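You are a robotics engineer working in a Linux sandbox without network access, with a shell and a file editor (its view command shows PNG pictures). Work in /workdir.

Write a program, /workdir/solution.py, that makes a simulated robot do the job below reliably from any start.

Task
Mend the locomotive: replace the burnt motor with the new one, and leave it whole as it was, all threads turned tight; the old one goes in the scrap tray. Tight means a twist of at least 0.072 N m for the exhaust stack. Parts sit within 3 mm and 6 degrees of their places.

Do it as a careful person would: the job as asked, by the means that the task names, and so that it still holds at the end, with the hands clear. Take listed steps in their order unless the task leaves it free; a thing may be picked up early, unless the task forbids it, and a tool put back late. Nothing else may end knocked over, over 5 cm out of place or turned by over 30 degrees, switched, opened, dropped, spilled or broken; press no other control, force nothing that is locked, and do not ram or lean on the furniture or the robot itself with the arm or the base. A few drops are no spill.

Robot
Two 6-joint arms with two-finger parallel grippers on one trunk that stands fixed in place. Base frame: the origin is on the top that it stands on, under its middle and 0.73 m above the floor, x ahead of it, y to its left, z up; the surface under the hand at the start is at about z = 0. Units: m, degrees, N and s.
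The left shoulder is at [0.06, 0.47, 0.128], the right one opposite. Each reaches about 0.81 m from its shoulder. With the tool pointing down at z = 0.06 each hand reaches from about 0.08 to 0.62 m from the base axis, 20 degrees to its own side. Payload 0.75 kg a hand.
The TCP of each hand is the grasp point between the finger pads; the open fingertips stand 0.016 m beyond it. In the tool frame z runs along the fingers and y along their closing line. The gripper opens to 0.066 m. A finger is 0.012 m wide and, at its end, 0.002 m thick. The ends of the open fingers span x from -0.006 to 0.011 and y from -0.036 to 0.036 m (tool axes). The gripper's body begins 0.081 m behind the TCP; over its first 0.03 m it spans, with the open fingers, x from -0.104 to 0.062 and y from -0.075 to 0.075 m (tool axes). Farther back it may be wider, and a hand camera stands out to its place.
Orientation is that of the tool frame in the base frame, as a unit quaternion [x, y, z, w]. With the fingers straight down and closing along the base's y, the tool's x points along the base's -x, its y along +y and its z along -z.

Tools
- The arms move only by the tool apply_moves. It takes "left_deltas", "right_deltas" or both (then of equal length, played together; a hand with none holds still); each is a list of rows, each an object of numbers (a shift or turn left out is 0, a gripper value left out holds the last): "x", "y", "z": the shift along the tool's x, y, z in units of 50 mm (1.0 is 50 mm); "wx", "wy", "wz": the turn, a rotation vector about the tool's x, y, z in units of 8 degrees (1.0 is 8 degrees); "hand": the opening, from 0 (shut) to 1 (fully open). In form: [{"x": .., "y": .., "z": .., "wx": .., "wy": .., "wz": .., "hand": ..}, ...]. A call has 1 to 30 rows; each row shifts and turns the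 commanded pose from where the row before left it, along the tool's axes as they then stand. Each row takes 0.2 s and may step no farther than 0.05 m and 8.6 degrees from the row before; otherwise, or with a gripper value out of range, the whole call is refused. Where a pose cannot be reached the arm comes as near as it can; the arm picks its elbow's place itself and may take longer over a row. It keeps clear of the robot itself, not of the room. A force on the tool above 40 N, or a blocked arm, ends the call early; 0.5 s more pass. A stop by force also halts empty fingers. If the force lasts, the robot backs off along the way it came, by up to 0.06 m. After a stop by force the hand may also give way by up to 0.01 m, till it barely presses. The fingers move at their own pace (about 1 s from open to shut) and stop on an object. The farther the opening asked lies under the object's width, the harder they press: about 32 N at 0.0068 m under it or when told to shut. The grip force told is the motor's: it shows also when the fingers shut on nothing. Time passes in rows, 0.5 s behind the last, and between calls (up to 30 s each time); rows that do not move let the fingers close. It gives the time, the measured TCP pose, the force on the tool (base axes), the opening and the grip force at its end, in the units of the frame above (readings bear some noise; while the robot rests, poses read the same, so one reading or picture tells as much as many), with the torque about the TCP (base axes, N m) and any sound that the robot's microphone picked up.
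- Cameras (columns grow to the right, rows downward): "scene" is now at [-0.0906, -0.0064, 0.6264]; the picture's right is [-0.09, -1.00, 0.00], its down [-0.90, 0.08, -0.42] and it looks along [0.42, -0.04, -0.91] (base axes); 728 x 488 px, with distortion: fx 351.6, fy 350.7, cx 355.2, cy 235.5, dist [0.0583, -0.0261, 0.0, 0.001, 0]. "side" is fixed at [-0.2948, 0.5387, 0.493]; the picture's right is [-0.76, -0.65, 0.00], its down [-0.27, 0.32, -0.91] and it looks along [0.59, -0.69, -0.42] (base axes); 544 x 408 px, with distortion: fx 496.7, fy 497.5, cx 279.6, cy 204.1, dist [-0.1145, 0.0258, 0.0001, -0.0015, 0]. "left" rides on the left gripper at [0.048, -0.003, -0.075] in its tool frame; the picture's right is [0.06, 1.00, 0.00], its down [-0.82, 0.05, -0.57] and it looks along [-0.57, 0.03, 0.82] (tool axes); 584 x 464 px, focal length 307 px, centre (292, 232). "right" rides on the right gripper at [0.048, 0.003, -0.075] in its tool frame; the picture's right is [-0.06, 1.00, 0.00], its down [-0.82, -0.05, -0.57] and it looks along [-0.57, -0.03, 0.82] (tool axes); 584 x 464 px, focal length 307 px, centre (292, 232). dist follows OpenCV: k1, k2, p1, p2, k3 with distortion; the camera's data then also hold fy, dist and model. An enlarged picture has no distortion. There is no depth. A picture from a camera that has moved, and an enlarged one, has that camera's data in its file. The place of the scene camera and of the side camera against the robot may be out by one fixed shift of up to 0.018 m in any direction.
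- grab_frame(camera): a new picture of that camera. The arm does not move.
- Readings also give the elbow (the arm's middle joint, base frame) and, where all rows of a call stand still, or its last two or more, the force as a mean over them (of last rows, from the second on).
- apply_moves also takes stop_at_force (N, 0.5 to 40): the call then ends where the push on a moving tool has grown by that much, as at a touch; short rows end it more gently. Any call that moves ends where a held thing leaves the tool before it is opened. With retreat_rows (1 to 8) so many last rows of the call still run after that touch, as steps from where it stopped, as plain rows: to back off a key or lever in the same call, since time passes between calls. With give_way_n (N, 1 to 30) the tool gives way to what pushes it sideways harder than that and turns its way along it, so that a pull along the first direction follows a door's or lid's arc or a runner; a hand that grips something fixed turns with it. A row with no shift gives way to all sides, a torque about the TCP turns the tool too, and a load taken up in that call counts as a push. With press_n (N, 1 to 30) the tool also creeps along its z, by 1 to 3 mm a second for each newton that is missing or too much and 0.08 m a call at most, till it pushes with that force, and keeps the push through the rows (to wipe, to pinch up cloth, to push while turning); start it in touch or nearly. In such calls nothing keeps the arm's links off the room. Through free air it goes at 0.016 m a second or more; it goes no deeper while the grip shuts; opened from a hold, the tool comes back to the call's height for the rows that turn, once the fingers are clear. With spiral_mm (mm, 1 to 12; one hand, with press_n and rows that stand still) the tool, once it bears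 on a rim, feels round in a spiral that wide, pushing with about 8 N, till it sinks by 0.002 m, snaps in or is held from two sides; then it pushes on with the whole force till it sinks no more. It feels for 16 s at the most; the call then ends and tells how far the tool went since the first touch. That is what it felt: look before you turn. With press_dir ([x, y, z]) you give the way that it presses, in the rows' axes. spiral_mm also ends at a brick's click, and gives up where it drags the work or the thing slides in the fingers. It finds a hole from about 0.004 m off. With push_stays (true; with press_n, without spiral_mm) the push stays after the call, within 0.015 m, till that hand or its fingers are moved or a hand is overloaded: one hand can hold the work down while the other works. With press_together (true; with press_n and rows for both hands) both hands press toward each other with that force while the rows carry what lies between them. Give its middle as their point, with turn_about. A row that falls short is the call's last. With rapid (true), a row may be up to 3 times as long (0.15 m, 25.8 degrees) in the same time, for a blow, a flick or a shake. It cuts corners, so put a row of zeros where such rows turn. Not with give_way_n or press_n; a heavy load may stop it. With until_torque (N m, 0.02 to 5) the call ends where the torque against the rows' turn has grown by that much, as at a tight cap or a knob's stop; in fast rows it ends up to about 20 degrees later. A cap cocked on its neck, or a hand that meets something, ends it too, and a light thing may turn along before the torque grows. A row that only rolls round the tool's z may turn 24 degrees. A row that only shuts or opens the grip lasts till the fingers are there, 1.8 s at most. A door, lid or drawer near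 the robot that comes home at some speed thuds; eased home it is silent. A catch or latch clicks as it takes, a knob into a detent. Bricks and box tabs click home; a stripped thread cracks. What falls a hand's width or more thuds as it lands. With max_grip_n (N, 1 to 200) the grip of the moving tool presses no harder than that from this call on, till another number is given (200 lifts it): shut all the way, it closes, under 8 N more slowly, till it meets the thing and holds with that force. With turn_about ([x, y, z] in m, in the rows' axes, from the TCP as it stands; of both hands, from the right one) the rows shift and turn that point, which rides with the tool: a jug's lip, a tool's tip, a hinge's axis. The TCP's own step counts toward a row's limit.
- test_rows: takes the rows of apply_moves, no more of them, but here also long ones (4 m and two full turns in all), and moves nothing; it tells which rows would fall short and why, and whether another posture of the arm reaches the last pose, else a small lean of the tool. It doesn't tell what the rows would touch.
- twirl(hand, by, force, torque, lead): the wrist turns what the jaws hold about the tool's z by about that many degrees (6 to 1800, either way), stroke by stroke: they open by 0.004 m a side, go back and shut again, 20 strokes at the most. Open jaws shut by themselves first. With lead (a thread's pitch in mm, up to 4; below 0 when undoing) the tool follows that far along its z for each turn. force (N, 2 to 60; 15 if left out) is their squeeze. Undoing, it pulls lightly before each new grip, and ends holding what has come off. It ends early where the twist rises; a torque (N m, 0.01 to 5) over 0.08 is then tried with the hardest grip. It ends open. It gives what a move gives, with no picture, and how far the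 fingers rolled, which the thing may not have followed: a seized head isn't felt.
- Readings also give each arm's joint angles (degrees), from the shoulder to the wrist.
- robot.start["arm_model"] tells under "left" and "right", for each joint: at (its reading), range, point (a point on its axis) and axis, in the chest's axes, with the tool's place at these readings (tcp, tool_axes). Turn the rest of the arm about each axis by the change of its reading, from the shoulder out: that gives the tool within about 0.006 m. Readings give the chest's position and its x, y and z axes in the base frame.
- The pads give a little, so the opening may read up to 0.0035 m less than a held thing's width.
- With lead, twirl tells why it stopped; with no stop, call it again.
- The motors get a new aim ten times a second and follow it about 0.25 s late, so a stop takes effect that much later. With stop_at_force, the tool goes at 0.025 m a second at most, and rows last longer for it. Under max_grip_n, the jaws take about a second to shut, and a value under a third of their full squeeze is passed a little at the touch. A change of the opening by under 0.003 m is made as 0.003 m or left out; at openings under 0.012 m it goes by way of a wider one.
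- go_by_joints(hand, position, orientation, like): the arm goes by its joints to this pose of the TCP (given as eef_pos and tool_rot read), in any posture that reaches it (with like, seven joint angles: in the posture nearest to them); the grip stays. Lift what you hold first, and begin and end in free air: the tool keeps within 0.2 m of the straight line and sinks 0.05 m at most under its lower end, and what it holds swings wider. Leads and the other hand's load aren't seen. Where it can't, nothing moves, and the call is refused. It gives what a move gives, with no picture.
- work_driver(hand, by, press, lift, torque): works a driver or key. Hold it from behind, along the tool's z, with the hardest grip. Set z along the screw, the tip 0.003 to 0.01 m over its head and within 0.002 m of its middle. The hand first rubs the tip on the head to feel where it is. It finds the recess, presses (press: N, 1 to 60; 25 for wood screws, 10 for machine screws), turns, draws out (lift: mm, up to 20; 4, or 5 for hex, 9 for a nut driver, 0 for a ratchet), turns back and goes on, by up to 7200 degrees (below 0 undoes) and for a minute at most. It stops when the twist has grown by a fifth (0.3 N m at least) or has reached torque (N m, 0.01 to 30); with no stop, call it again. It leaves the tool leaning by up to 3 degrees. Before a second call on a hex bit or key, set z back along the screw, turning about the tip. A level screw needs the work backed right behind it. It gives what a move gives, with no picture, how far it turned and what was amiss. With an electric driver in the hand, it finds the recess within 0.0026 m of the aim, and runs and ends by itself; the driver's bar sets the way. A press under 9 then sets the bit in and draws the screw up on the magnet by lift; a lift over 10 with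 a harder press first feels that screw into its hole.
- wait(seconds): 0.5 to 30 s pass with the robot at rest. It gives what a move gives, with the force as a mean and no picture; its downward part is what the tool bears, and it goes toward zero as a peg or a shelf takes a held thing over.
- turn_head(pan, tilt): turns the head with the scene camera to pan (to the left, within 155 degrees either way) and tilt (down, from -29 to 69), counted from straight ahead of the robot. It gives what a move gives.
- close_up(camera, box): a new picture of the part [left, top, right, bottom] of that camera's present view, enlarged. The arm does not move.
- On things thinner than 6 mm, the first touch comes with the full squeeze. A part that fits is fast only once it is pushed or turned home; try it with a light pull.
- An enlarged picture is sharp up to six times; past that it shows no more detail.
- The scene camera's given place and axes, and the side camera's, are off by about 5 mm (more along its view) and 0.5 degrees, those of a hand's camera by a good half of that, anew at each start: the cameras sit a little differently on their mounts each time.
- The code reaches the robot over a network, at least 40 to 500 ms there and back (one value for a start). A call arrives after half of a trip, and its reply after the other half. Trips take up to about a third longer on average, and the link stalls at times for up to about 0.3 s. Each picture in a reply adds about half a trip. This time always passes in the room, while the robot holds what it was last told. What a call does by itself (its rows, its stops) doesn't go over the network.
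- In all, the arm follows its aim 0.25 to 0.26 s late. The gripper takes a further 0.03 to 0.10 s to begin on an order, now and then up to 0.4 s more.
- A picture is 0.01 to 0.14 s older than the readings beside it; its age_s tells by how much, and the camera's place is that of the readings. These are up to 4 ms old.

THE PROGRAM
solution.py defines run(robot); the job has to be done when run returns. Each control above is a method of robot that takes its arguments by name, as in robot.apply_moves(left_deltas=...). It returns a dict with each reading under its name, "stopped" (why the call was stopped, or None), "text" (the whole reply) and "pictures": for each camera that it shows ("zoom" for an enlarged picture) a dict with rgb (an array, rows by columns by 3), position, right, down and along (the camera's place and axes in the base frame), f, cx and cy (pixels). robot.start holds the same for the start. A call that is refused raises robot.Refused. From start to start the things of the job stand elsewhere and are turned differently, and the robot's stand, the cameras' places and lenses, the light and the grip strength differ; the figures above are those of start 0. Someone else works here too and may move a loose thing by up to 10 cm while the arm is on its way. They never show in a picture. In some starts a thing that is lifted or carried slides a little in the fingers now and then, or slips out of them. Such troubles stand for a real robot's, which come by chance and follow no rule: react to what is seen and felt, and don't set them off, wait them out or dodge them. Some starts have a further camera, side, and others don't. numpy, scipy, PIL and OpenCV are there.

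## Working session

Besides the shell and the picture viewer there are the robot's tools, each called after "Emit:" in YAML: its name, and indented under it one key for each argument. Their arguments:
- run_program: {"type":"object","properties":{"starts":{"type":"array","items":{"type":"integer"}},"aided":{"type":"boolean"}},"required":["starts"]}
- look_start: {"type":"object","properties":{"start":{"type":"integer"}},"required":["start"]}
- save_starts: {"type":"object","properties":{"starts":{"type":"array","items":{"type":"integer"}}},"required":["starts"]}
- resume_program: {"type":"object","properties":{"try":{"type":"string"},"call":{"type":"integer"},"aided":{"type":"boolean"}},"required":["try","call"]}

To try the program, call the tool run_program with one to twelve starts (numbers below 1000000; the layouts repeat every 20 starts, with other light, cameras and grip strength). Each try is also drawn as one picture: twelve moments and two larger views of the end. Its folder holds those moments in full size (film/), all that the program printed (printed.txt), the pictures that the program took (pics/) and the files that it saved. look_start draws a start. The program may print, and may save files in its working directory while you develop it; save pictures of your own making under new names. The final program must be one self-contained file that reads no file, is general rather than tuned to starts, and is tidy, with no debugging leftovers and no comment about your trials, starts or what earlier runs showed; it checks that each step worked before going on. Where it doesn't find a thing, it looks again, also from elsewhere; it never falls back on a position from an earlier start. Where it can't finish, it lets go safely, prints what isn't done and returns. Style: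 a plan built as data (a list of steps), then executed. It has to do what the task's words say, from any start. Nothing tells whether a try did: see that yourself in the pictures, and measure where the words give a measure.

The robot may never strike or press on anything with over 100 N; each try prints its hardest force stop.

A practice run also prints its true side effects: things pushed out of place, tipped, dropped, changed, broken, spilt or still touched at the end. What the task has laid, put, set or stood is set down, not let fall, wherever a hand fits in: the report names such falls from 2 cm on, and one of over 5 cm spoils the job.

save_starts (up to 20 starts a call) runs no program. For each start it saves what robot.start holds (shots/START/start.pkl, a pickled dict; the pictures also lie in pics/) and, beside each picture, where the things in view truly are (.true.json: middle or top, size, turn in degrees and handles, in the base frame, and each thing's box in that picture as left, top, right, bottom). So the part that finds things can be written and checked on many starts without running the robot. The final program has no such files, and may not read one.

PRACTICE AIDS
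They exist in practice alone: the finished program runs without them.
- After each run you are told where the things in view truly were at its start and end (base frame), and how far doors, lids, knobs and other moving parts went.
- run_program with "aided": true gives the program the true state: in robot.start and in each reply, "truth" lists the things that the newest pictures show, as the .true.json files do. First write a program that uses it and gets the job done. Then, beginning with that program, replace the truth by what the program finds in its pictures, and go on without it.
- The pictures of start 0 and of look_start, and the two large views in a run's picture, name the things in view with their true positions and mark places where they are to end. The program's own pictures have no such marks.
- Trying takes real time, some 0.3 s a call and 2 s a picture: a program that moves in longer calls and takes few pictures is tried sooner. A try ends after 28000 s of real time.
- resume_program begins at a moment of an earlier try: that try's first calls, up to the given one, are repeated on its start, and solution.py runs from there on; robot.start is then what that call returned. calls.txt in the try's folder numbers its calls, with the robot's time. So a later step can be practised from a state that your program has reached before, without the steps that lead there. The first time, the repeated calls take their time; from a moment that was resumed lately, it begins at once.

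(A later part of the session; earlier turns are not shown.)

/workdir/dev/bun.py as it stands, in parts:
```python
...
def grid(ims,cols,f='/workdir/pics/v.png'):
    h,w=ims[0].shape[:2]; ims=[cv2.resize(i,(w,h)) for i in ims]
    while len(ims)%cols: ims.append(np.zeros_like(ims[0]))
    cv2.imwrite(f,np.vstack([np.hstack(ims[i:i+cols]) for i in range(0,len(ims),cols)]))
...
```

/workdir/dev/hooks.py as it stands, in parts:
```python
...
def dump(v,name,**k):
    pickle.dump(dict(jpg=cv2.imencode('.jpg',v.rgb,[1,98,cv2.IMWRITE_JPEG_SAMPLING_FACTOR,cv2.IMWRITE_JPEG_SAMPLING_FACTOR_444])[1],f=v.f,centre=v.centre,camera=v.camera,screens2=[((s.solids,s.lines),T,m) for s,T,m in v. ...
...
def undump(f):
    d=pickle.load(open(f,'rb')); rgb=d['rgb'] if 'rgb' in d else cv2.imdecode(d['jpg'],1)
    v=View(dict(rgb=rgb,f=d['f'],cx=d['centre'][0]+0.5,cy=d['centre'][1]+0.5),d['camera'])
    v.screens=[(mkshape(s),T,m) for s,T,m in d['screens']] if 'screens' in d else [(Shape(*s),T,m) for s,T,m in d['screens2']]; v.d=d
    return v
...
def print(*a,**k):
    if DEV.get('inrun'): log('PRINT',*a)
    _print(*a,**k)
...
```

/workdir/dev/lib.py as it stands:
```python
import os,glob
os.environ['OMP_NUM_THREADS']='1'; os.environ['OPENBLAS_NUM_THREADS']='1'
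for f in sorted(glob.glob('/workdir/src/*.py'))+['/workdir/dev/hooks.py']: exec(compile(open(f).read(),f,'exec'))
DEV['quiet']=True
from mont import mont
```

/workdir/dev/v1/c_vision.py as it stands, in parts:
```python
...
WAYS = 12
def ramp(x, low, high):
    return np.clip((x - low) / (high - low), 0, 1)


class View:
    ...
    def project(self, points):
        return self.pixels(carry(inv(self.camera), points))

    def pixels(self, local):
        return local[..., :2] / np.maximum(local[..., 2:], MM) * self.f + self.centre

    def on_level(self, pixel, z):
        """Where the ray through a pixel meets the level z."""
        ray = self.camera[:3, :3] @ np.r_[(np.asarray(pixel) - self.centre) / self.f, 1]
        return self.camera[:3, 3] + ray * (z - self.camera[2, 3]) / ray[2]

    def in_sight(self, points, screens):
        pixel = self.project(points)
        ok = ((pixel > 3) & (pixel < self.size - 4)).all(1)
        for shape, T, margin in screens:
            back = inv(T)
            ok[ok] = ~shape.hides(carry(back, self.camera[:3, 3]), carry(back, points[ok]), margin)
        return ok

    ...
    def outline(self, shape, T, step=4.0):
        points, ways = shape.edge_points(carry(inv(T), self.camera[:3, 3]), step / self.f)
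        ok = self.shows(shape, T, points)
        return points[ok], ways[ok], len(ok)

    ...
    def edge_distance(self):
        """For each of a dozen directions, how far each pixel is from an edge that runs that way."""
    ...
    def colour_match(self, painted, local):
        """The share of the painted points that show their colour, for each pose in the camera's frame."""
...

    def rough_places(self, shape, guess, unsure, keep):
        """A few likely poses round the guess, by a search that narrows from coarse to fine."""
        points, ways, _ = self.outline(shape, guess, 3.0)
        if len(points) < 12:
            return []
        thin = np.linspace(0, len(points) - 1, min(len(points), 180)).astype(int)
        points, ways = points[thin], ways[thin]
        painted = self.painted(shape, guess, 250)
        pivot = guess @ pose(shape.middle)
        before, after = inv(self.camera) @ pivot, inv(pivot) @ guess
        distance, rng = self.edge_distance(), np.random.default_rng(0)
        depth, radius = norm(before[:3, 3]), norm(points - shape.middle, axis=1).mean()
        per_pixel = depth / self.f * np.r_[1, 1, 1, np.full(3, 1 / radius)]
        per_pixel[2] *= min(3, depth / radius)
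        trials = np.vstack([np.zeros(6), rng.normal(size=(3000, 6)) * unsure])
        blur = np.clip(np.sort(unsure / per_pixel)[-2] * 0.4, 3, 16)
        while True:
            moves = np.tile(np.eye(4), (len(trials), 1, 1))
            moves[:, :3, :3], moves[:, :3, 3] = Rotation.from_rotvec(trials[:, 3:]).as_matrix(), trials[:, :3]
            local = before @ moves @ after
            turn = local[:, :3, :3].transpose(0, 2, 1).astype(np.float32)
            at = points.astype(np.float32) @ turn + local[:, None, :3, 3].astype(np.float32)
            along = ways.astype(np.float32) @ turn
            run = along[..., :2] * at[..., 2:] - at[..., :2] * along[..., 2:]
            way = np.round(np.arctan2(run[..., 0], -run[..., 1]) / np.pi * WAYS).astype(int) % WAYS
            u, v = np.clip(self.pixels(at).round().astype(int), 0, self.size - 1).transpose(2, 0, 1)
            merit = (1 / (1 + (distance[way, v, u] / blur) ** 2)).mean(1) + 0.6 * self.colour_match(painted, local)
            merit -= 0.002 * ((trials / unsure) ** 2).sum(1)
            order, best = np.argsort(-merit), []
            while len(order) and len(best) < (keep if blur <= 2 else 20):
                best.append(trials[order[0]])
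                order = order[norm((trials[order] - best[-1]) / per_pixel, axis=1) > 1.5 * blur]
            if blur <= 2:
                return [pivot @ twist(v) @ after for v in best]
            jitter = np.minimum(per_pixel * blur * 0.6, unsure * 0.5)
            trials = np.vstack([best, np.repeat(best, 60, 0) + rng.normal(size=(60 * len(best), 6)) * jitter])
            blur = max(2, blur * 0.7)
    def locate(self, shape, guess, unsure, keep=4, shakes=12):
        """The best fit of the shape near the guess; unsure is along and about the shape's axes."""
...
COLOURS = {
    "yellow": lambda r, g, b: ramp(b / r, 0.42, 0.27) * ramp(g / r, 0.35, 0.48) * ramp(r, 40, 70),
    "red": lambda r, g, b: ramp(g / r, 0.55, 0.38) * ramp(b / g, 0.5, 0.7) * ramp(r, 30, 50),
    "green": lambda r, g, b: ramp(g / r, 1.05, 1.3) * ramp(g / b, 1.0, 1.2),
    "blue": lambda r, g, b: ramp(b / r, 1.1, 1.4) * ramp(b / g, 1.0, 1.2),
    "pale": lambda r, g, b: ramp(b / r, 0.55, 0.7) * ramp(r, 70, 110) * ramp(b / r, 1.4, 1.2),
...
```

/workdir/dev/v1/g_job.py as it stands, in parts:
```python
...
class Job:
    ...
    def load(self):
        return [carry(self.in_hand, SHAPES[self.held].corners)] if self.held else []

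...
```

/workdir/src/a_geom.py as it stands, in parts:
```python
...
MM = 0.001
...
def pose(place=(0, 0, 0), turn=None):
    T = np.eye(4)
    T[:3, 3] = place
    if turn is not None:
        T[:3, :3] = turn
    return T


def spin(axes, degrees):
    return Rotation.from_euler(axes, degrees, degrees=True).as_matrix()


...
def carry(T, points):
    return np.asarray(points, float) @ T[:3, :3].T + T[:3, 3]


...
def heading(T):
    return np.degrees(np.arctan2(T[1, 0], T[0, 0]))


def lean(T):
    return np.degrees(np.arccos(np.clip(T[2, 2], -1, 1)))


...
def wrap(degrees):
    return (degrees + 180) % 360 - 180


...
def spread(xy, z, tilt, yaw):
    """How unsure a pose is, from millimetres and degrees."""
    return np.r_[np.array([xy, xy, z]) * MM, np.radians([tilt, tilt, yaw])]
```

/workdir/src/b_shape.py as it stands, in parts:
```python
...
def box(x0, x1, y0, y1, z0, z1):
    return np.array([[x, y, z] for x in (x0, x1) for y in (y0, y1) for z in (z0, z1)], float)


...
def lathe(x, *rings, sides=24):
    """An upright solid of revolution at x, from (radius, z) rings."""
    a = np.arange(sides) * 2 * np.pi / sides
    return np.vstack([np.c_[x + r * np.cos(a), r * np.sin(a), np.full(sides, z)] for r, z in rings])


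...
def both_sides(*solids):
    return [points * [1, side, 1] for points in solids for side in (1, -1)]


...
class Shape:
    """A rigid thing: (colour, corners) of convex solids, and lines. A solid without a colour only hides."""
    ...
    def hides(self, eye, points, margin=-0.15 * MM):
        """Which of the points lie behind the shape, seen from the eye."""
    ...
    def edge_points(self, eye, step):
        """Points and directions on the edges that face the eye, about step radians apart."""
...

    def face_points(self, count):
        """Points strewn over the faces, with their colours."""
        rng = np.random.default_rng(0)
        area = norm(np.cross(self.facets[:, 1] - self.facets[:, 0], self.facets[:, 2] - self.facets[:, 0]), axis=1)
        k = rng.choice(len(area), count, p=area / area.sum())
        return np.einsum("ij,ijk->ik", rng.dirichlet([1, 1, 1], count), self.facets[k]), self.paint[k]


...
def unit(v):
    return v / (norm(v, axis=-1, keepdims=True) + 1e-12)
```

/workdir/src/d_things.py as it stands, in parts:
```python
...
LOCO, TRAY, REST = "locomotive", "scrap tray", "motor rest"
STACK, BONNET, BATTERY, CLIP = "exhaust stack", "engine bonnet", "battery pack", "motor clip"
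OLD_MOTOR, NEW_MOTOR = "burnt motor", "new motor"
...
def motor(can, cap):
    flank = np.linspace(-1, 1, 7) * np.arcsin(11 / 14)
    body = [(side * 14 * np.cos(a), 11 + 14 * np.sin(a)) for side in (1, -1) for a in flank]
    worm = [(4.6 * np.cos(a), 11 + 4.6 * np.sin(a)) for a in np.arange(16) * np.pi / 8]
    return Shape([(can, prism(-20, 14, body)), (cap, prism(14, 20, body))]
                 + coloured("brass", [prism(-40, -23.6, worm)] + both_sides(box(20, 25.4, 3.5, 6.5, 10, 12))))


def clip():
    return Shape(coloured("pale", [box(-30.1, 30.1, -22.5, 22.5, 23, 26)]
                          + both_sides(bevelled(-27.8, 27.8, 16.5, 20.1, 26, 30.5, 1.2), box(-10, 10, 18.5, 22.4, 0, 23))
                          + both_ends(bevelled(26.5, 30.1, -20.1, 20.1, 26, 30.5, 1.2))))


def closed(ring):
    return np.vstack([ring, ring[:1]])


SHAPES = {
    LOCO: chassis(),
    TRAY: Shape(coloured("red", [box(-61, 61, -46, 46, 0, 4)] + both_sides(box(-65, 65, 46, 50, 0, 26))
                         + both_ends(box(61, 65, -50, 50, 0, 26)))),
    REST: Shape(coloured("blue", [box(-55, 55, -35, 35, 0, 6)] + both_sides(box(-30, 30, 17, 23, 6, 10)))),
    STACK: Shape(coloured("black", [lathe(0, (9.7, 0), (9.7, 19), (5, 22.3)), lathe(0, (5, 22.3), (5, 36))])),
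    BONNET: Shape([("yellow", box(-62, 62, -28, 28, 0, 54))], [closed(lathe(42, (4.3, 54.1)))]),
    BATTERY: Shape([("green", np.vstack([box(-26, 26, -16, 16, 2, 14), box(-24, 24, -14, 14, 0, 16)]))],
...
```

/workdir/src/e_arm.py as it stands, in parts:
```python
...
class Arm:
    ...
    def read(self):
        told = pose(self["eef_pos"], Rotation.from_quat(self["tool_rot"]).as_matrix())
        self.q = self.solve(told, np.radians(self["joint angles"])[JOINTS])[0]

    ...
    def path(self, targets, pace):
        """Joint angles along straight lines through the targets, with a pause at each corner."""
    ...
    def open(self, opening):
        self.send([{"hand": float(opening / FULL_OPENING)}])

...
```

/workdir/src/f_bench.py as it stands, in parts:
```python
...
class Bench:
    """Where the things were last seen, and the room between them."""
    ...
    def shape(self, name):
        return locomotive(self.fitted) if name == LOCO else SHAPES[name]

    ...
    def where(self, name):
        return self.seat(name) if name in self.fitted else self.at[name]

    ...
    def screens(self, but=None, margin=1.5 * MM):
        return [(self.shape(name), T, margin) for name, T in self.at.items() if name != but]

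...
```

View /workdir/pics/v.png

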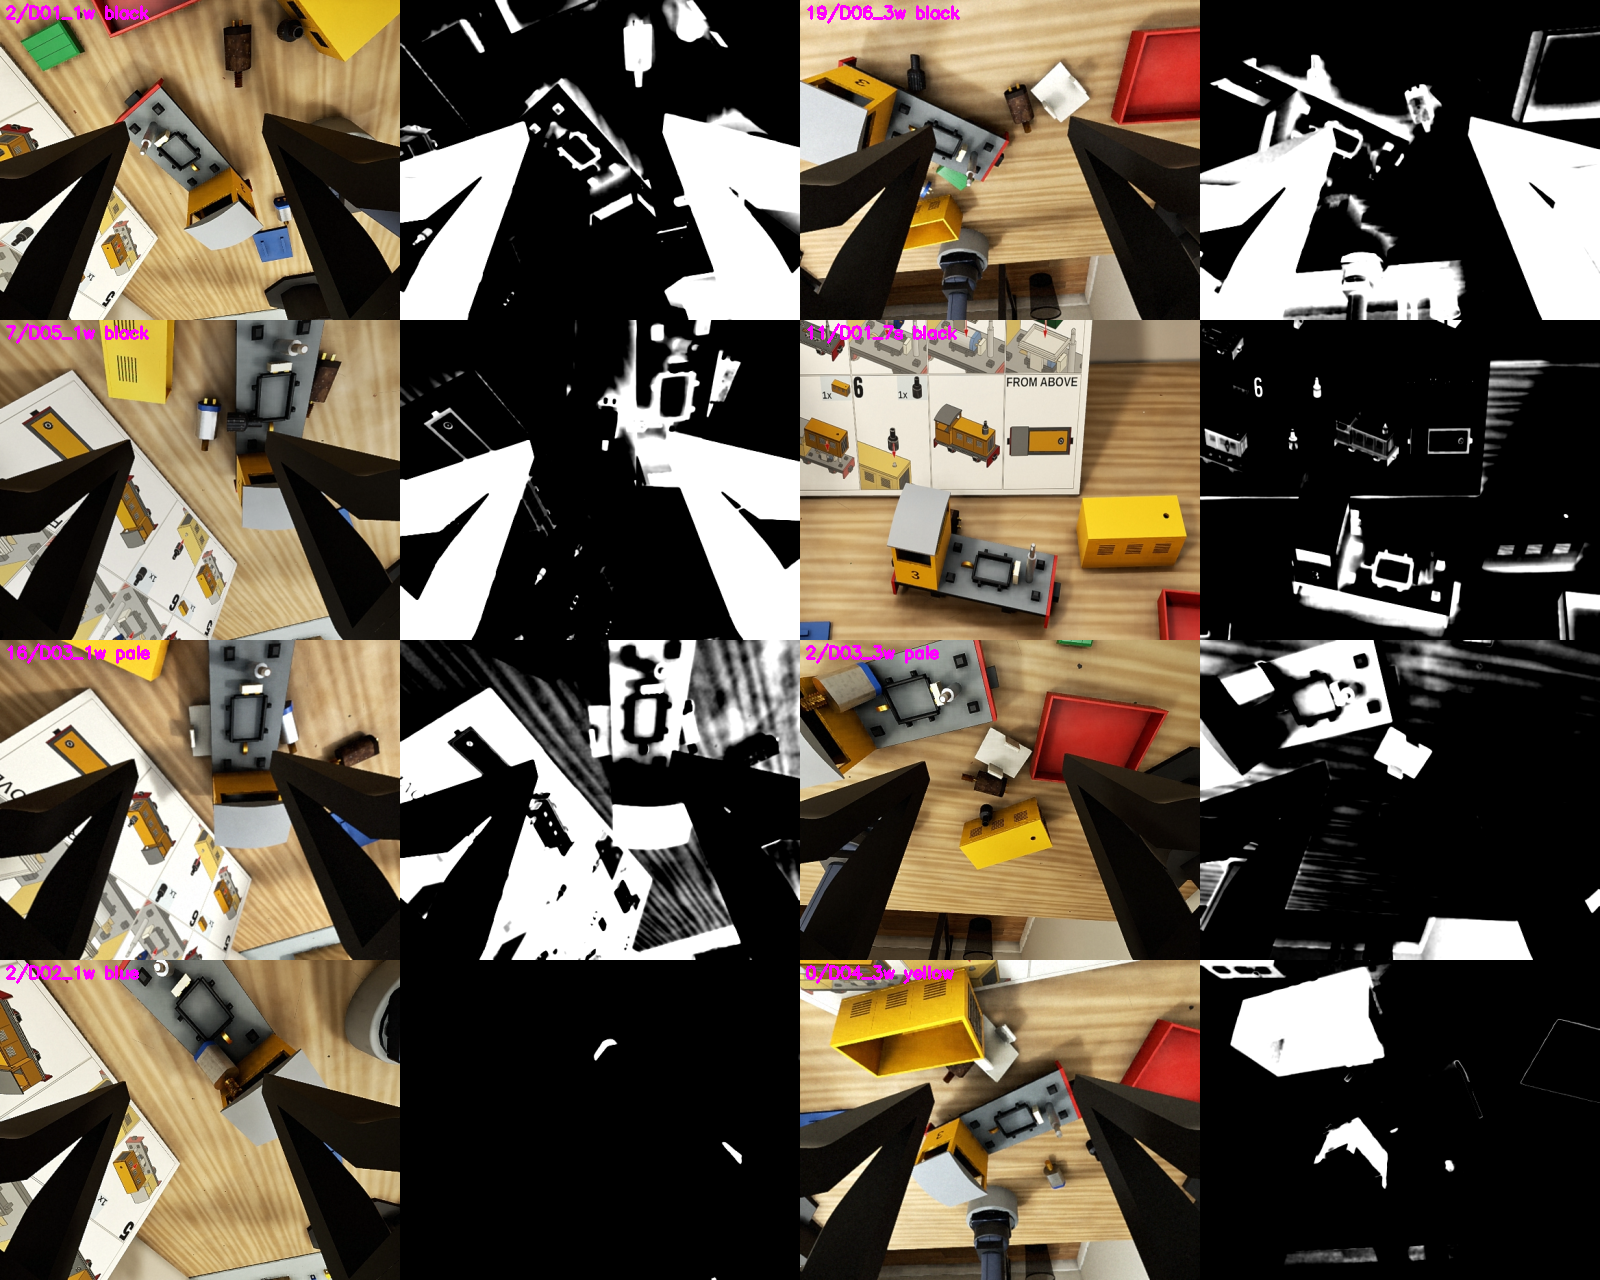

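```bash
cd /workdir; python3 - <<'E'
def sub(f,a,b,n=1):
    s=open(f).read(); assert s.count(a)>=1,(f,a); open(f,'w').write(s.replace(a,b,n))
v='src/c_vision.py'
sub(v,'''    def rough_places(self, shape, guess, unsure, keep):
        """A few likely poses round the guess, by a search that narrows from coarse to fine."""
        points, ways, _ = self.outline(shape, guess, 3.0)
        if len(points) < 12:
            return []
        thin = np.linspace(0, len(points) - 1, min(len(points), 180)).astype(int)
        points, ways = points[thin], ways[thin]
        painted = self.painted(shape, guess, 250)
        pivot = guess @ pose(shape.middle)
        before, after = inv(self.camera) @ pivot, inv(pivot) @ guess
        distance, rng = self.edge_distance(), np.random.default_rng(0)
        depth, radius = norm(before[:3, 3]), norm(points - shape.middle, axis=1).mean()
''','''    def likeness(self, points, ways, painted, local, blur):
        """How well an outline and its colours match the picture, to within blur pixels, at each pose in the camera's frame."""
        turn = local[:, :3, :3].transpose(0, 2, 1).astype(np.float32)
        at = points.astype(np.float32) @ turn + local[:, None, :3, 3].astype(np.float32)
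        along = ways.astype(np.float32) @ turn
        run = along[..., :2] * at[..., 2:] - at[..., :2] * along[..., 2:]
        way = np.round(np.arctan2(run[..., 0], -run[..., 1]) / np.pi * WAYS).astype(int) % WAYS
        u, v = np.clip(self.pixels(at).round().astype(int), 0, self.size - 1).transpose(2, 0, 1)
        return (1 / (1 + (self.edge_distance()[way, v, u] / blur) ** 2)).mean(1) + 0.6 * self.colour_match(painted, local)

    def rough_places(self, shape, guess, unsure, keep):
        """A few likely poses round the guess, by a search that narrows from coarse to fine."""
        points, ways, _ = self.outline(shape, guess, 3.0)
        if len(points) < 12:
            return []
        thin = np.linspace(0, len(points) - 1, min(len(points), 180)).astype(int)
        points, ways = points[thin], ways[thin]
        painted = self.painted(shape, guess, 250)
        pivot, rng = guess @ pose(shape.middle), np.random.default_rng(0)
        before, after = inv(self.camera) @ pivot, inv(pivot) @ guess
        depth, radius = norm(before[:3, 3]), norm(points - shape.middle, axis=1).mean()
''')
sub(v,'''            local = before @ moves @ after
            turn = local[:, :3, :3].transpose(0, 2, 1).astype(np.float32)
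            at = points.astype(np.float32) @ turn + local[:, None, :3, 3].astype(np.float32)
            along = ways.astype(np.float32) @ turn
            run = along[..., :2] * at[..., 2:] - at[..., :2] * along[..., 2:]
            way = np.round(np.arctan2(run[..., 0], -run[..., 1]) / np.pi * WAYS).astype(int) % WAYS
            u, v = np.clip(self.pixels(at).round().astype(int), 0, self.size - 1).transpose(2, 0, 1)
            merit = (1 / (1 + (distance[way, v, u] / blur) ** 2)).mean(1) + 0.6 * self.colour_match(painted, local)
            merit -= 0.002 * ((trials / unsure) ** 2).sum(1)
''','''            merit = self.likeness(points, ways, painted, before @ moves @ after, blur) - 0.002 * ((trials / unsure) ** 2).sum(1)
''')
sub('src/b_shape.py','''    def face_points(self, count):''','''    @cache
    def face_points(self, count):''')
E
cd dev; cat > drops.py <<'E'
from bun import *
import re
FULL={'burnt motor':'burnt motor','new motor':'new motor'}
def cases():
    for w in sorted(glob.glob('/workdir/runs/034*/D*_1w.pkl')):
        yield w[:-7]
def loadv(f):
    v=undump(f); b=Bench(); vars(b).update(v.d['bench']); v.bench=b; v.name=v.d['name_']; v.fing=list(v.screens); v.screens=b.screens(but=v.name)+v.fing
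    return v
def true_centre(c):
    """truth centre and tilt of the dropped part, in the bench frame"""
    out=None
    for f in sorted(glob.glob(c+'_*.pkl')):
        d=pickle.load(open(f,'rb')); T={t['name']:t for t in d['truth'] if 'centre' in t}
        if d['name_'] in T and 'diesel locomotive' in T:
            l=T['diesel locomotive']; L=pose(np.array(l['centre'])*[1,1,0],spin('z',l['yaw']))
            out=carry(d['bench']['at'][LOCO]@inv(L),T[d['name_']]['centre']),T[d['name_']]['tilt']
    return out
E
cat > t33.py <<'E'
from drops import *
from scipy.ndimage import gaussian_filter, maximum_filter
WOOD=np.array([190,145,95.])
HUES={STACK:('dark',9),OLD_MOTOR:('dark',13),NEW_MOTOR:('blue',5),BATTERY:('green',14),CLIP:('white',16),BONNET:('yellow',28)}
C2=dict(COLOURS,dark=lambda r,g,b:ramp(r+g+b,300,60),white=lambda r,g,b:ramp(b/r,0.6,0.75)*ramp(r+g+b,220,450))
def strays(v,colour,size,last):
    x,y=np.meshgrid(np.arange(-0.15,0.65,0.003),np.arange(-0.55,0.55,0.003))
    table=np.c_[x.ravel(),y.ravel(),np.zeros(x.size)]
    paper=v.bench.paper
    ok=(table[:,0]<np.interp(table[:,1],paper[:,1],paper[:,0]))&(norm(table,axis=1)>0.055)&(norm(table[:,:2]-v.camera[:2,3],axis=1)<1.5*v.camera[2,3])
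    ok[ok]=v.in_sight(table[ok],[(s,T,3*MM) for s,T,m in v.screens]); seen=ok.reshape(x.shape)
    rgb=cv2.remap(v.image,v.project(table).astype(np.float32).reshape(*x.shape,2),None,cv2.INTER_LINEAR)
    rgb=rgb*WOOD/np.median(rgb[seen],axis=0)
    ev=C2[colour](*cv2.split(rgb+6))*seen
    s=size/3*0.7
    near=gaussian_filter(ev,s)/np.maximum(gaussian_filter(seen*1.0,s),0.6); wide=gaussian_filter(ev,2.5*s)/np.maximum(gaussian_filter(seen*1.0,2.5*s),0.3)
    r=near-wide*0.9
    r=r/(1+(np.hypot(x-last[0],y-last[1])/0.25)**2)
    peak=(r==maximum_filter(r,int(size)))&(r>0.05)
    P=table[peak.ravel()]; o=np.argsort(-r[peak])
    return P[o],r[peak][o],ev
if __name__=='__main__':
  for c in cases():
    tc=true_centre(c); out=[]
    for f in sorted(glob.glob(c+'_*[ws].pkl')):
        v=loadv(f); t=time.time(); P,r,ev=strays(v,*HUES[v.name],v.d['last'][:3,3])
        g=v.on_level(v.project(tc[0][None])[0],0)
        d=norm(P-g,axis=1); k=np.where(d<(0.06 if v.name==BONNET else 0.035))[0]
        out.append(f"{k[0]}/{len(P)} r{r[k[0]]:.2f} d{d[k[0]]*1000:.0f}" if len(k) else f'-/{len(P)}')
    print(c[23:],v.name.split()[-1],(carry(inv(v.bench.at[LOCO]),tc[0])*1000).round().astype(int),tc[1],'|',' | '.join(out),round(time.time()-t,1))
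E
python3 t33.py
```

```text
0/D01 motor [-7 92 11] 180 | 0/1 r0.34 d16 | 2/10 r0.28 d18 | 0/8 r0.30 d7 | 0/9 r0.45 d4 0.1
0/D02 clip [ 32 122  23] 143 | 0/2 r0.44 d15 | 0/3 r0.45 d15 | 0/4 r0.45 d13 | 1/6 r0.41 d32 0.1
0/D03 pack [-129  -86    8] 0 | 0/1 r0.48 d10 | 0/1 r0.17 d24 | -/0 | 0/1 r0.44 d17 0.2
0/D04 bonnet [-17 146  43] 144 | 0/1 r0.32 d22 | 0/3 r0.29 d18 | 0/4 r0.27 d22 | 0/1 r0.36 d44 0.1
0/D05 stack [-366 -863 -720] 90 | -/13 | 1/12 r0.19 d29 | -/11 | -/18 0.2
11/D01 motor [-69  73  14] 112 | 0/1 r0.43 d23 | 0/5 r0.36 d22 | 0/1 r0.42 d16 | -/6 0.1
11/D02 motor [71 55 11] 0 | 0/1 r0.49 d27 | 0/2 r0.46 d31 | 0/1 r0.40 d31 | 0/1 r0.48 d22 0.1
11/D03 clip [ 90 116  15] 180 | 0/5 r0.43 d14 | 0/4 r0.43 d12 | 0/5 r0.37 d16 | 0/6 r0.42 d23 0.2
11/D04 pack [83 87  8] 0 | 0/1 r0.50 d10 | 0/2 r0.50 d16 | 0/2 r0.45 d17 | 0/1 r0.51 d19 0.1
11/D05 bonnet [185 122  28] 90 | 0/1 r0.27 d12 | 0/1 r0.26 d33 | 0/2 r0.27 d38 | 0/3 r0.32 d14 0.2
11/D06 stack [ 77 -50  18] 0 | 0/13 r0.53 d15 | 0/7 r0.51 d2 | 0/4 r0.39 d10 | 0/13 r0.41 d4 0.2
16/D01 motor [ -38 -144   11] 180 | 0/11 r0.40 d16 | 0/9 r0.34 d11 | 1/8 r0.30 d6 | 0/12 r0.32 d26 0.2
16/D02 motor [  2 -54  14] 68 | 0/1 r0.53 d22 | 0/3 r0.40 d30 | 0/1 r0.50 d29 | 0/2 r0.49 d14 0.1
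16/D03 clip [ 1 39 15] 180 | 2/4 r0.29 d18 | 2/5 r0.22 d22 | 1/6 r0.28 d23 | 1/5 r0.20 d24 0.1
16/D04 pack [ 15 106   8] 0 | 0/1 r0.49 d5 | 0/1 r0.51 d3 | 0/1 r0.48 d6 | 0/1 r0.42 d9 0.2
16/D05 bonnet [130 -93  27] 180 | 0/1 r0.41 d19 | 0/1 r0.39 d25 | 0/1 r0.44 d43 | 0/2 r0.48 d32 0.2
19/D01 motor [97 73 11] 0 | 1/6 r0.25 d22 | 3/11 r0.19 d18 | 0/2 r0.27 d12 | 0/7 r0.38 d10 0.1
19/D02 motor [   9 -106   11] 180 | 0/3 r0.40 d26 | 0/2 r0.42 d30 | 0/4 r0.40 d28 | 0/4 r0.52 d17 0.2
19/D03 clip [131 112  15] 180 | 0/3 r0.46 d8 | 0/3 r0.46 d7 | 0/2 r0.45 d10 | 0/7 r0.45 d6 0.2
19/D04 pack [ 61 -66   8] 0 | 0/1 r0.50 d3 | 0/1 r0.49 d7 | 0/1 r0.52 d2 | 0/1 r0.29 d22 0.2
19/D05 bonnet [  49 -183   27] 180 | 0/1 r0.36 d47 | 0/1 r0.37 d41 | 0/1 r0.39 d54 | 0/2 r0.41 d31 0.2
19/D06 stack [-34  53  10] 90 | 1/10 r0.36 d5 | 0/9 r0.34 d5 | 0/2 r0.36 d6 | 1/21 r0.33 d17 0.1
2/D01 motor [  62 -120   14] 53 | 0/6 r0.44 d11 | 0/3 r0.46 d7 | 0/6 r0.46 d12 | 0/16 r0.48 d12 0.2
2/D02 motor [-22  22  66] 52 | -/0 | -/1 | -/0 | -/0 0.1
2/D03 clip [ 94 -89  15] 180 | 0/4 r0.49 d7 | 0/3 r0.45 d13 | 0/4 r0.47 d9 | 0/9 r0.44 d11 0.1
2/D04 pack [129  49  26] 90 | -/0 | 0/1 r0.43 d2 | 0/1 r0.40 d9 | 0/1 r0.35 d11 0.1
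7/D01 motor [ 22 -55  11] 0 | 0/7 r0.43 d23 | 0/7 r0.39 d19 | 0/7 r0.36 d28 | 0/12 r0.36 d32 0.2
7/D02 motor [-10  70  11] 0 | 0/1 r0.48 d24 | 0/1 r0.43 d29 | 0/1 r0.47 d29 | 0/2 r0.46 d24 0.1
7/D03 pack [ 106 -105   16] 90 | 0/1 r0.47 d6 | 0/1 r0.48 d3 | 0/1 r0.45 d4 | 0/1 r0.44 d4 0.3
7/D04 bonnet [ 98 122  28] 90 | 1/2 r0.16 d58 | 0/1 r0.39 d35 | 0/2 r0.35 d59 | 0/1 r0.38 d22 0.2
7/D05 stack [ 4 31 49] 82 | -/5 | 3/9 r0.20 d29 | 0/7 r0.26 d14 | 6/20 r0.11 d29 0.1
8/D01 motor [154 270  14] 53 | 0/4 r0.23 d26 | -/2 | 0/5 r0.22 d28 | 1/11 r0.22 d27 0.2
8/D02 bonnet [  77 -143   48] 176 | 0/2 r0.46 d5 | 0/3 r0.49 d35 | 0/1 r0.41 d47 | 0/1 r0.39 d23 0.2
```

```bash
cd /workdir/dev; cat > t34.py <<'E'
from t33 import *
import sys
def resting(down):
    return Rotation.align_vectors([[0,0,-1]],[down])[0].as_matrix()
DOWN={STACK:[(0,0,-1),(1,0,0)],BONNET:[(0,0,-1),(0,1,0),(0,-1,0),(0,0,1),(1,0,0),(-1,0,0)],BATTERY:[(0,0,-1),(0,1,0),(1,0,0),(0,0,1)],CLIP:[(0,0,-1),(0.75,0,-0.66),(0,1,0),(0,0,1)],
 OLD_MOTOR:[(0,0,-1),(0,0.7,-0.7),(0,-0.7,-0.7),(0,1,0)]}
DOWN[NEW_MOTOR]=DOWN[OLD_MOTOR]
def tumbled(self,shape,place,radius,rests,top,N=500):
    rng=np.random.default_rng(0); pixel=self.project(place); found=[]
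    size=norm(shape.corners-shape.middle,axis=1).mean()
    blur=0.14*size*self.f/norm(place-self.camera[:3,3])
    tries=[(spin('z',yaw)@rest,0) for rest in rests for yaw in range(0,360,15)]+list(zip(Rotation.random(N,rng=rng).as_matrix(),rng.uniform(0,top,N)))
    for turn,floor in tries:
        height=floor-((shape.corners-shape.middle)@turn[2]).min()
        T=pose(self.on_level(pixel,height),turn)@pose(-shape.middle)
        points,ways=shape.edge_points(carry(inv(T),self.camera[:3,3]),blur/self.f)
        ok=~shape.hides(carry(inv(T),self.camera[:3,3]),points)
        P,paint=shape.face_points(80); painted={n:P[paint==n] for n in COLOURS if (paint==n).any()}
        trials=np.tile(T,(150,1,1)); trials[:,:2,3]+=rng.normal(size=(150,2))*radius/2
        m=self.likeness(points[ok][::2],ways[ok][::2],painted,inv(self.camera)@trials,blur)
        found.append((m.max(),trials[m.argmax()]))
    order=sorted(range(len(found)),key=lambda k:-found[k][0])
    un=spread(0.15*size/MM,0.15*size/MM,9,9)
    fits=sorted((self.locate(shape,found[k][1],un,2,0) for k in order[:24]),key=merit_of)
    fits=sorted((self.locate(shape,f.pose,un*0.7,3,6) for f in fits[-4:]),key=merit_of)
    return fits[-1],order[:24]
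RAD={STACK:12,OLD_MOTOR:16,NEW_MOTOR:28,BATTERY:14,CLIP:18,BONNET:35}
if __name__=='__main__':
  SHAPES[OLD_MOTOR]=motor('black','black')
  res={}
  for i,c in enumerate(cases()):
    if i%2!=int(sys.argv[1]): continue
    tc=true_centre(c); out=[]
    for f in sorted(glob.glob(c+'_*w.pkl'))[:2]:
        v=loadv(f); P,r,ev=strays(v,*HUES[v.name],v.d['last'][:3,3])
        g=v.on_level(v.project(tc[0][None])[0],0)
        d=norm(P-g,axis=1); k=np.where(d<(0.06 if v.name==BONNET else 0.035))[0]
        seed=P[k[0]] if len(k) else g+[0.01,0.01,0]
        fz=f.replace('1w','2z').replace('3w','4z')
        if not os.path.exists(fz): continue
        z=loadv(fz); t=time.process_time(); shape=SHAPES[v.name]
        fit,order=tumbled(z,shape,seed,RAD[v.name]*MM,[resting(d) for d in DOWN[v.name]],0.045 if tc[0][2]>0.04 and v.name!=BONNET else 0.01)
        res[fz]=tuple(fit)
        out.append(f"s{fit.score:.2f} c{fit.colour:.2f} v{fit.seen:.2f} d{norm(carry(fit.pose,shape.middle)-tc[0])*1000:.0f} t{lean(fit.pose):.0f} {time.process_time()-t:.0f}s")
    print(c[23:],v.name.split()[-1],tc[1],'|',' | '.join(out),flush=True)
  pickle.dump(res,open(f'/tmp/tumb{sys.argv[1]}.pkl','wb'))
E
(python3 t34.py 0 > /tmp/a0 2>&1 & python3 t34.py 1 > /tmp/a1 2>&1; wait; cat /tmp/a0 /tmp/a1 | sort -k2,2)
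```

```text
0/D04 bonnet 144 | s0.84 c0.48 v0.95 d4 t127 9s | s0.99 c0.88 v0.95 d1 t145 8s
11/D05 bonnet 90 | s0.99 c0.99 v0.46 d2 t90 8s | s0.98 c1.00 v0.59 d2 t90 8s
16/D05 bonnet 180 | s0.98 c0.89 v0.88 d6 t90 8s | s0.97 c0.85 v0.96 d2 t180 9s
19/D05 bonnet 180 | s0.93 c0.90 v0.45 d1 t179 7s | s0.98 c0.99 v0.55 d1 t0 8s
7/D04 bonnet 90 | s0.92 c0.75 v0.90 d1 t90 8s | s1.00 c0.90 v0.75 d2 t90 8s
8/D02 bonnet 176 | s1.00 c0.89 v0.58 d24 t177 6s | s0.98 c0.81 v0.82 d2 t3 7s
0/D02 clip 143 | s0.70 c0.95 v0.59 d2 t143 10s | s0.73 c1.00 v0.38 d3 t141 10s
11/D03 clip 180 | s0.74 c0.83 v0.37 d5 t178 9s | s0.79 c1.00 v0.32 d2 t179 10s
16/D03 clip 180 | s0.80 c0.81 v0.23 d2 t179 10s | s0.84 c0.69 v0.32 d5 t179 9s
19/D03 clip 180 | s0.82 c0.98 v0.47 d3 t176 11s | s0.79 c0.98 v0.33 d2 t178 10s
2/D03 clip 180 | s0.89 c0.93 v0.46 d2 t175 10s | s0.74 c0.79 v0.51 d2 t178 10s
0/D01 motor 180 | s0.78 c0.84 v0.88 d2 t2 7s | s0.74 c0.88 v0.92 d1 t1 8s
11/D01 motor 112 | s0.85 c0.91 v0.85 d2 t112 8s | s0.84 c0.97 v0.88 d2 t112 7s
11/D02 motor 0 | s0.60 c0.80 v0.79 d5 t29 8s | s0.85 c0.54 v0.89 d3 t179 8s
16/D01 motor 180 | s0.73 c0.71 v0.90 d1 t1 8s | s0.77 c0.78 v0.84 d1 t1 7s
16/D02 motor 68 | s0.87 c0.48 v0.63 d1 t65 8s | s0.72 c0.81 v0.44 d5 t108 7s
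19/D01 motor 0 | s0.82 c0.81 v0.66 d1 t179 8s | s0.60 c0.96 v0.71 d36 t87 8s
19/D02 motor 180 | s0.83 c0.53 v0.91 d1 t1 8s | s0.79 c0.52 v0.86 d1 t1 8s
2/D01 motor 53 | s0.84 c1.00 v0.82 d1 t125 7s | s0.74 c0.99 v0.77 d1 t52 8s
2/D02 motor 52 | s0.88 c0.94 v0.05 d55 t45 5s | s0.50 c0.95 v0.04 d42 t143 5s
7/D01 motor 0 | s0.50 c0.91 v0.94 d4 t74 8s | s0.76 c0.81 v0.81 d2 t3 7s
7/D02 motor 0 | s0.87 c0.40 v0.90 d2 t0 8s | s0.85 c0.37 v0.86 d1 t179 8s
8/D01 motor 53 | s0.58 c0.90 v0.79 d21 t15 7s | s0.00 c0.00 v0.00 d27 t18 1s
0/D03 pack 0 | s0.97 c0.93 v0.71 d0 t0 8s | s0.70 c0.89 v0.62 d12 t108 8s
11/D04 pack 0 | s0.95 c0.69 v0.43 d3 t180 8s | s1.00 c0.96 v0.49 d2 t1 8s
16/D04 pack 0 | s0.97 c0.78 v0.70 d2 t180 9s | s0.97 c0.87 v1.00 d1 t0 9s
19/D04 pack 0 | s0.98 c0.97 v0.68 d1 t176 8s | s0.96 c0.91 v0.98 d1 t0 8s
2/D04 pack 90 | s0.83 c0.65 v0.14 d7 t94 4s | s0.90 c0.83 v1.00 d1 t90 8s
7/D03 pack 90 | s0.97 c0.71 v0.64 d2 t90 9s | s0.82 c0.81 v0.65 d2 t90 9s
0/D05 stack 90 | s0.00 c0.00 v0.00 d974 t0 1s | s0.45 c1.00 v0.79 d997 t89 6s
11/D06 stack 0 | s0.92 c0.92 v0.86 d1 t0 6s | s0.92 c0.96 v0.69 d1 t0 6s
19/D06 stack 90 | s0.85 c0.91 v0.84 d0 t90 6s | s0.75 c0.97 v0.94 d1 t89 5s
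7/D05 stack 82 | s1.00 c0.99 v0.23 d42 t83 4s | s0.60 c0.93 v0.58 d9 t151 5s
```

```bash
cd /workdir/dev; cat > t35.py <<'E'
from drops import *
res={**pickle.load(open('/tmp/tumb0.pkl','rb')),**pickle.load(open('/tmp/tumb1.pkl','rb'))}
ims=[]
def face(v,T,o,a,b,la,lb):
    u,w=np.meshgrid(np.arange(-70,70,0.25),np.arange(-35,35,0.25))
    P=(np.array(o)+u[...,None]*np.array(a)+w[...,None]*np.array(b))*MM
    px=v.project(carry(T,P.reshape(-1,3))).astype(np.float32).reshape(*u.shape,2)
    im=cv2.remap(v.rgb[:,:,::-1],px,None,cv2.INTER_CUBIC).copy()
    for k in range(-70,70,10): im[:6+6*(k==0),int((k+70)*4)]=255; im[::8,int((k+70)*4)]=255
    for k in range(-30,35,10): im[int((k+35)*4),:6+6*(k==0)]=255; im[int((k+35)*4),::8]=255
    return im
for f,fit in res.items():
    v=loadv(f)
    if v.name!=BONNET or fit[1]<0.97 or fit[3]<0.7: continue
    T=fit[0]; eye=carry(inv(T),v.camera[:3,3])/MM
    for nm,o,a,b,n in (('+y',(0,28,27),(1,0,0),(0,0,1),(0,1,0)),('-y',(0,-28,27),(1,0,0),(0,0,1),(0,-1,0)),('+z',(0,0,54),(1,0,0),(0,1,0),(0,0,1)),('-z',(0,0,0),(1,0,0),(0,1,0),(0,0,-1)),('+x',(62,0,27),(0,1,0),(0,0,1),(1,0,0)),('-x',(-62,0,27),(0,1,0),(0,0,1),(-1,0,0))):
        if unit(eye-o)@n>0.3:
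            im=face(v,T,o,a,b,0,0); cv2.putText(im,f[23:-4]+' '+nm,(5,30),0,0.6,(255,0,255),2); ims.append(im)
grid(ims[:12],3)
E
python3 t35.py
```

```text
(no output)
```

View /workdir/pics/v.png

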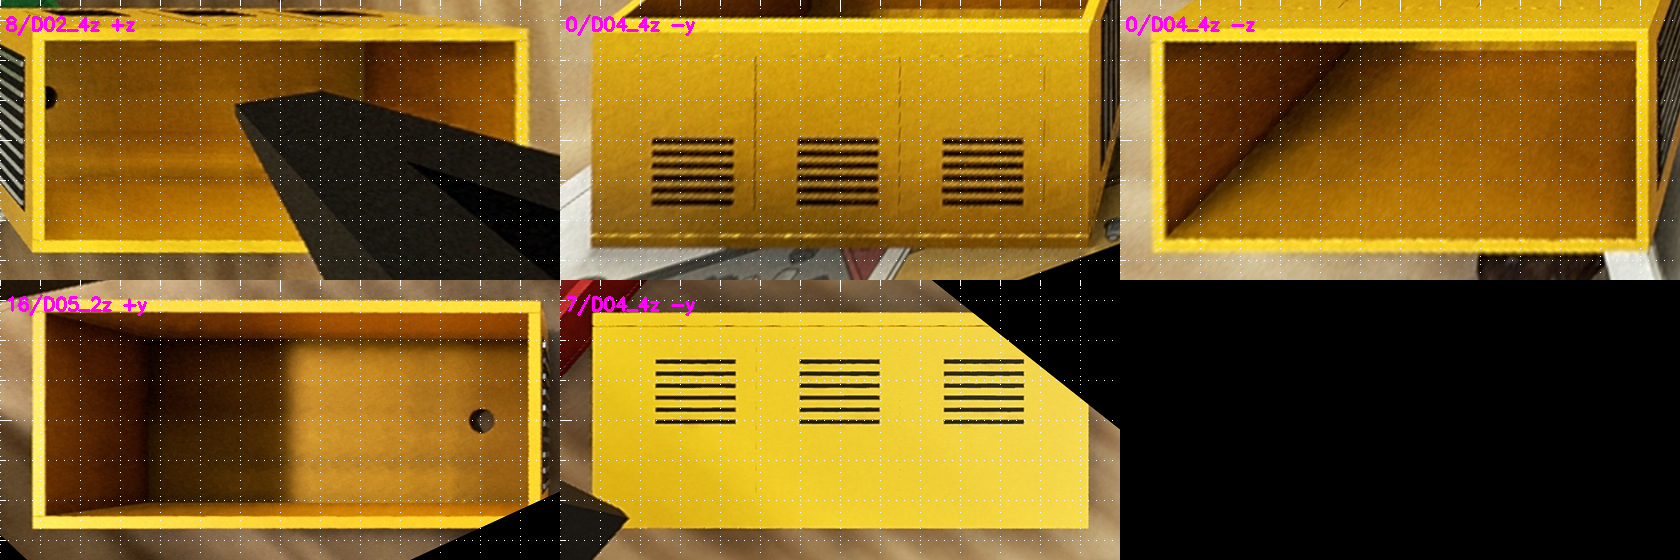

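```bash
cd /workdir; python3 - <<'E'
def sub(f,a,b,n=1):
    s=open(f).read(); assert s.count(a)>=1,(f,a); open(f,'w').write(s.replace(a,b,n))
d='src/d_things.py'
sub(d,'''def closed(ring):
    return np.vstack([ring, ring[:1]])
''','''def bonnet():
    hole = lathe(42, (4.3, 54.1))
    rim = np.array([[59, 25, -0.1], [59, -25, -0.1], [-59, -25, -0.1], [-59, 25, -0.1]])
    grille = np.array([[62.1, 21, 6], [62.1, -21, 6], [62.1, -21, 46], [62.1, 21, 46]])
    louvres = [np.array([[x - 10, 28.1, z], [x + 10, 28.1, z]]) for x in (-36, 0, 36) for z in (26.4, 42.6)]
    return Shape([("yellow", box(-62, 62, -28, 28, 0, 54))],
                 [np.vstack([ring, ring[:1]]) for ring in (hole, rim, grille)] + both_sides(*louvres))
''')
sub(d,'''Shape([("yellow", box(-62, 62, -28, 28, 0, 54))], [closed(lathe(42, (4.3, 54.1)))])''','bonnet()')
E
cd dev; cat > t36.py <<'E'
from drops import *
res={**pickle.load(open('/tmp/tumb0.pkl','rb')),**pickle.load(open('/tmp/tumb1.pkl','rb'))}
ims=[]
exec(open('t35.py').read().split("ims=[]")[1].split("for f,fit")[0])
shape=SHAPES[BONNET]; M=pose(shape.middle)
for f,fit in res.items():
    v=loadv(f)
    if v.name!=BONNET: continue
    out=[]
    for roll in (0,90,180,270):
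        for yaw in (0,180):
            T=fit[0]@M@pose(turn=spin('xz',[roll,yaw]))@inv(M); g=v.locate(shape,T,spread(2,2,2,2),1,2)
            n=len(v.outline(shape,g.pose)[0])*4/v.f*norm(carry(g.pose,shape.middle)-v.camera[:3,3])
            out.append(((1.7*g.score-0.7)*n/0.5,g))
    out.sort(key=lambda o:-o[0]); T=out[0][1].pose
    print(f[23:],[f"{e:.2f}/{lean(g.pose):.0f}" for e,g in out[:4]],round(out[0][1].score,2))
    eye=carry(inv(T),v.camera[:3,3])/MM
    for nm,o,a,b,n in (('+y',(0,28,27),(1,0,0),(0,0,1),(0,1,0)),('+z',(0,0,54),(1,0,0),(0,1,0),(0,0,1)),('+x',(62,0,27),(0,1,0),(0,0,1),(1,0,0)),('-x',(-62,0,27),(0,1,0),(0,0,1),(-1,0,0))):
        if unit(eye-o)@n>0.15:
            im=face(v,T,o,a,b,0,0); cv2.putText(im,f[23:-4]+' '+nm,(5,30),0,0.6,(255,0,255),2); ims.append(im)
grid(ims[:6],3)
E
python3 t36.py
```

```text
19/D05_2z.pkl ['0.70/179', '0.62/180', '0.45/1', '0.44/1'] 0.93
19/D05_4z.pkl ['1.07/180', '0.87/180', '0.67/0', '0.57/89'] 0.97
8/D02_2z.pkl ['0.55/177', '0.50/176', '0.48/3', '0.48/3'] 0.75
8/D02_4z.pkl ['1.81/177', '1.67/177', '1.09/89', '1.06/3'] 0.96
0/D04_2z.pkl ['1.82/144', '1.68/144', '0.94/36', '0.91/127'] 0.9
0/D04_4z.pkl ['2.12/145', '1.97/145', '1.21/35', '1.15/35'] 0.97
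11/D05_2z.pkl ['0.43/90', '0.40/90', '0.33/179', '0.28/0'] 0.76
11/D05_4z.pkl ['0.51/90', '0.50/90', '0.44/180', '0.36/91'] 0.77
16/D05_2z.pkl ['1.42/180', '1.40/180', '0.88/91', '0.82/91'] 0.92
16/D05_4z.pkl ['2.04/180', '1.88/180', '1.07/0', '0.97/0'] 0.93
7/D04_2z.pkl ['1.41/90', '1.37/90', '1.05/90', '0.95/90'] 0.83
7/D04_4z.pkl ['0.77/89', '0.75/89', '0.41/90', '0.41/90'] 0.95
```

View /workdir/pics/v.png

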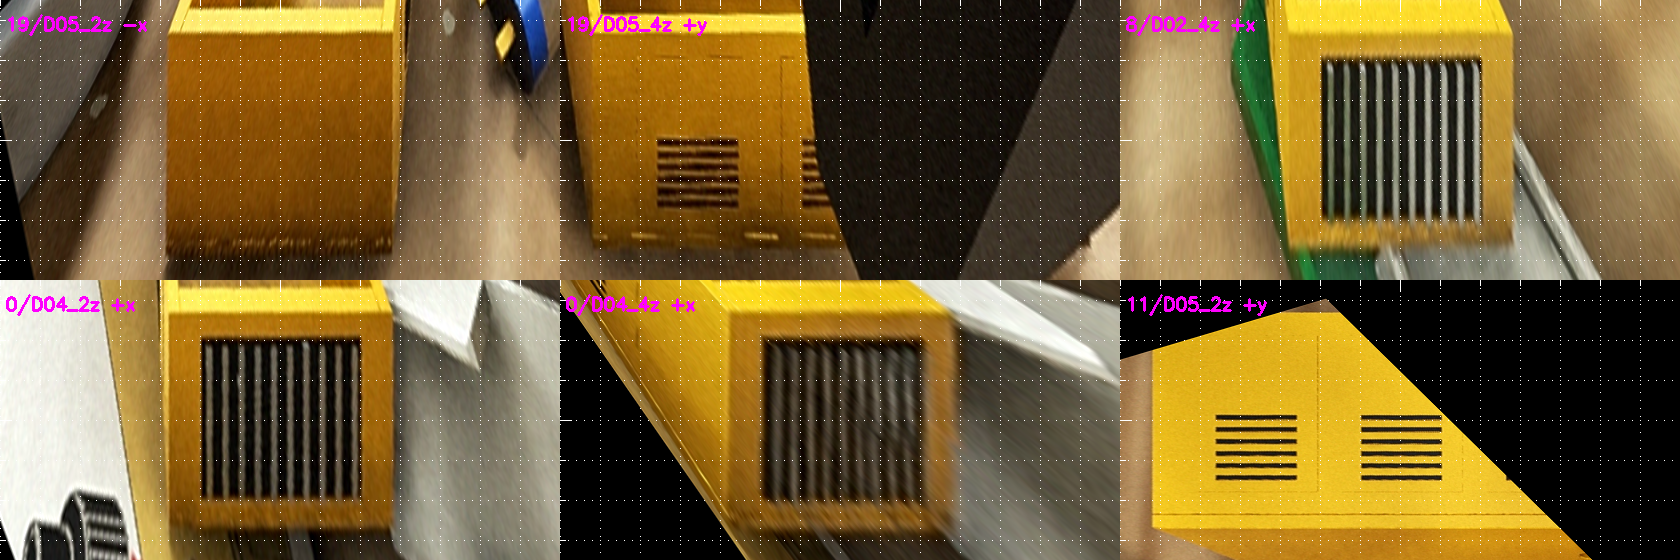

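```bash
cd /workdir/dev; cat > t37.py <<'E'
from bun import *
import json,re
for d in sorted(glob.glob('/workdir/runs/033*')):
    k=int(d.split('start')[1]); tr={t['name']:t for t in json.load(open(f'/workdir/shots/{k}/pics/000_scene.true.json'))['things'] if 'centre' in t}
    S=lambda n:pickle.load(open(f'{d}/S{n}.pkl','rb'))
    s1,s3=S(1),S(3)
    def err(T,name,sh):
        if name not in tr: return None
        c=np.array(tr[name]['centre'][:2]); u=unit(c-sh); e=(T[:2,3]-c)*1000
        return f"rad{e@u:4.0f} tan{e@[-u[1],u[0]]:4.0f} yaw{(wrap(2*(heading(T)-tr[name]['yaw']))/2):5.1f}"
    R,L=np.array([0.06,-0.47]),np.array([0.06,0.47])
    print(k,'loco scene',err(s1['bench']['at'][LOCO],'diesel locomotive',R),'| right',err(s3['bench']['at'][LOCO],'diesel locomotive',R),'|| rest scene',err(s1['bench']['at'][REST],'motor rest',L),'| left',err(s3['bench']['at'][REST],'motor rest',L))
E
python3 t37.py
```

```text
1 loco scene rad   2 tan   0 yaw -0.9 | right rad   1 tan  -5 yaw  0.1 || rest scene rad  -5 tan   7 yaw  0.8 | left rad  -1 tan -10 yaw -1.0
10 loco scene rad  -5 tan  -6 yaw -0.6 | right rad   9 tan  -1 yaw  0.2 || rest scene rad   6 tan  -1 yaw  0.2 | left rad  -3 tan  10 yaw  1.4
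11 loco scene rad  -0 tan   4 yaw  0.5 | right rad  -5 tan  -4 yaw -0.4 || rest scene rad  -6 tan   1 yaw  0.8 | left rad   1 tan   3 yaw -0.1
13 loco scene rad  15 tan  -8 yaw  0.6 | right rad   4 tan  13 yaw  1.1 || rest scene rad   2 tan   9 yaw  2.1 | left rad   1 tan  -3 yaw -0.7
14 loco scene rad   6 tan -11 yaw -0.4 | right rad  -8 tan  -7 yaw -1.5 || rest scene rad   7 tan  23 yaw -1.0 | left rad  -9 tan  -3 yaw  0.3
15 loco scene rad  -1 tan  -5 yaw  0.1 | right rad  -6 tan  -1 yaw -0.4 || rest scene rad   4 tan   3 yaw  1.6 | left rad  -1 tan   4 yaw -0.3
2 loco scene rad   5 tan -13 yaw -0.0 | right rad   3 tan -16 yaw -0.7 || rest scene None | left None
5 loco scene rad   3 tan  -4 yaw  0.2 | right rad   1 tan  -1 yaw  0.5 || rest scene rad   1 tan   5 yaw  0.4 | left rad  -4 tan  -2 yaw  0.1
6 loco scene rad   3 tan  -6 yaw -0.8 | right rad  -3 tan -16 yaw -1.3 || rest scene rad   2 tan  11 yaw  1.2 | left rad  -5 tan  -7 yaw -0.3
7 loco scene rad  -5 tan   4 yaw -0.5 | right rad  -3 tan   7 yaw -0.7 || rest scene rad  -3 tan  -1 yaw -0.2 | left rad  -5 tan   6 yaw  0.8
8 loco scene rad  -3 tan -10 yaw -0.0 | right rad  -0 tan  11 yaw  0.6 || rest scene rad   4 tan   7 yaw  0.1 | left rad  -2 tan  -0 yaw -0.1
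9 loco scene rad   5 tan  -8 yaw -0.3 | right rad  -2 tan  -7 yaw -0.8 || rest scene rad   1 tan  18 yaw  0.1 | left rad   1 tan  -1 yaw -0.8
```

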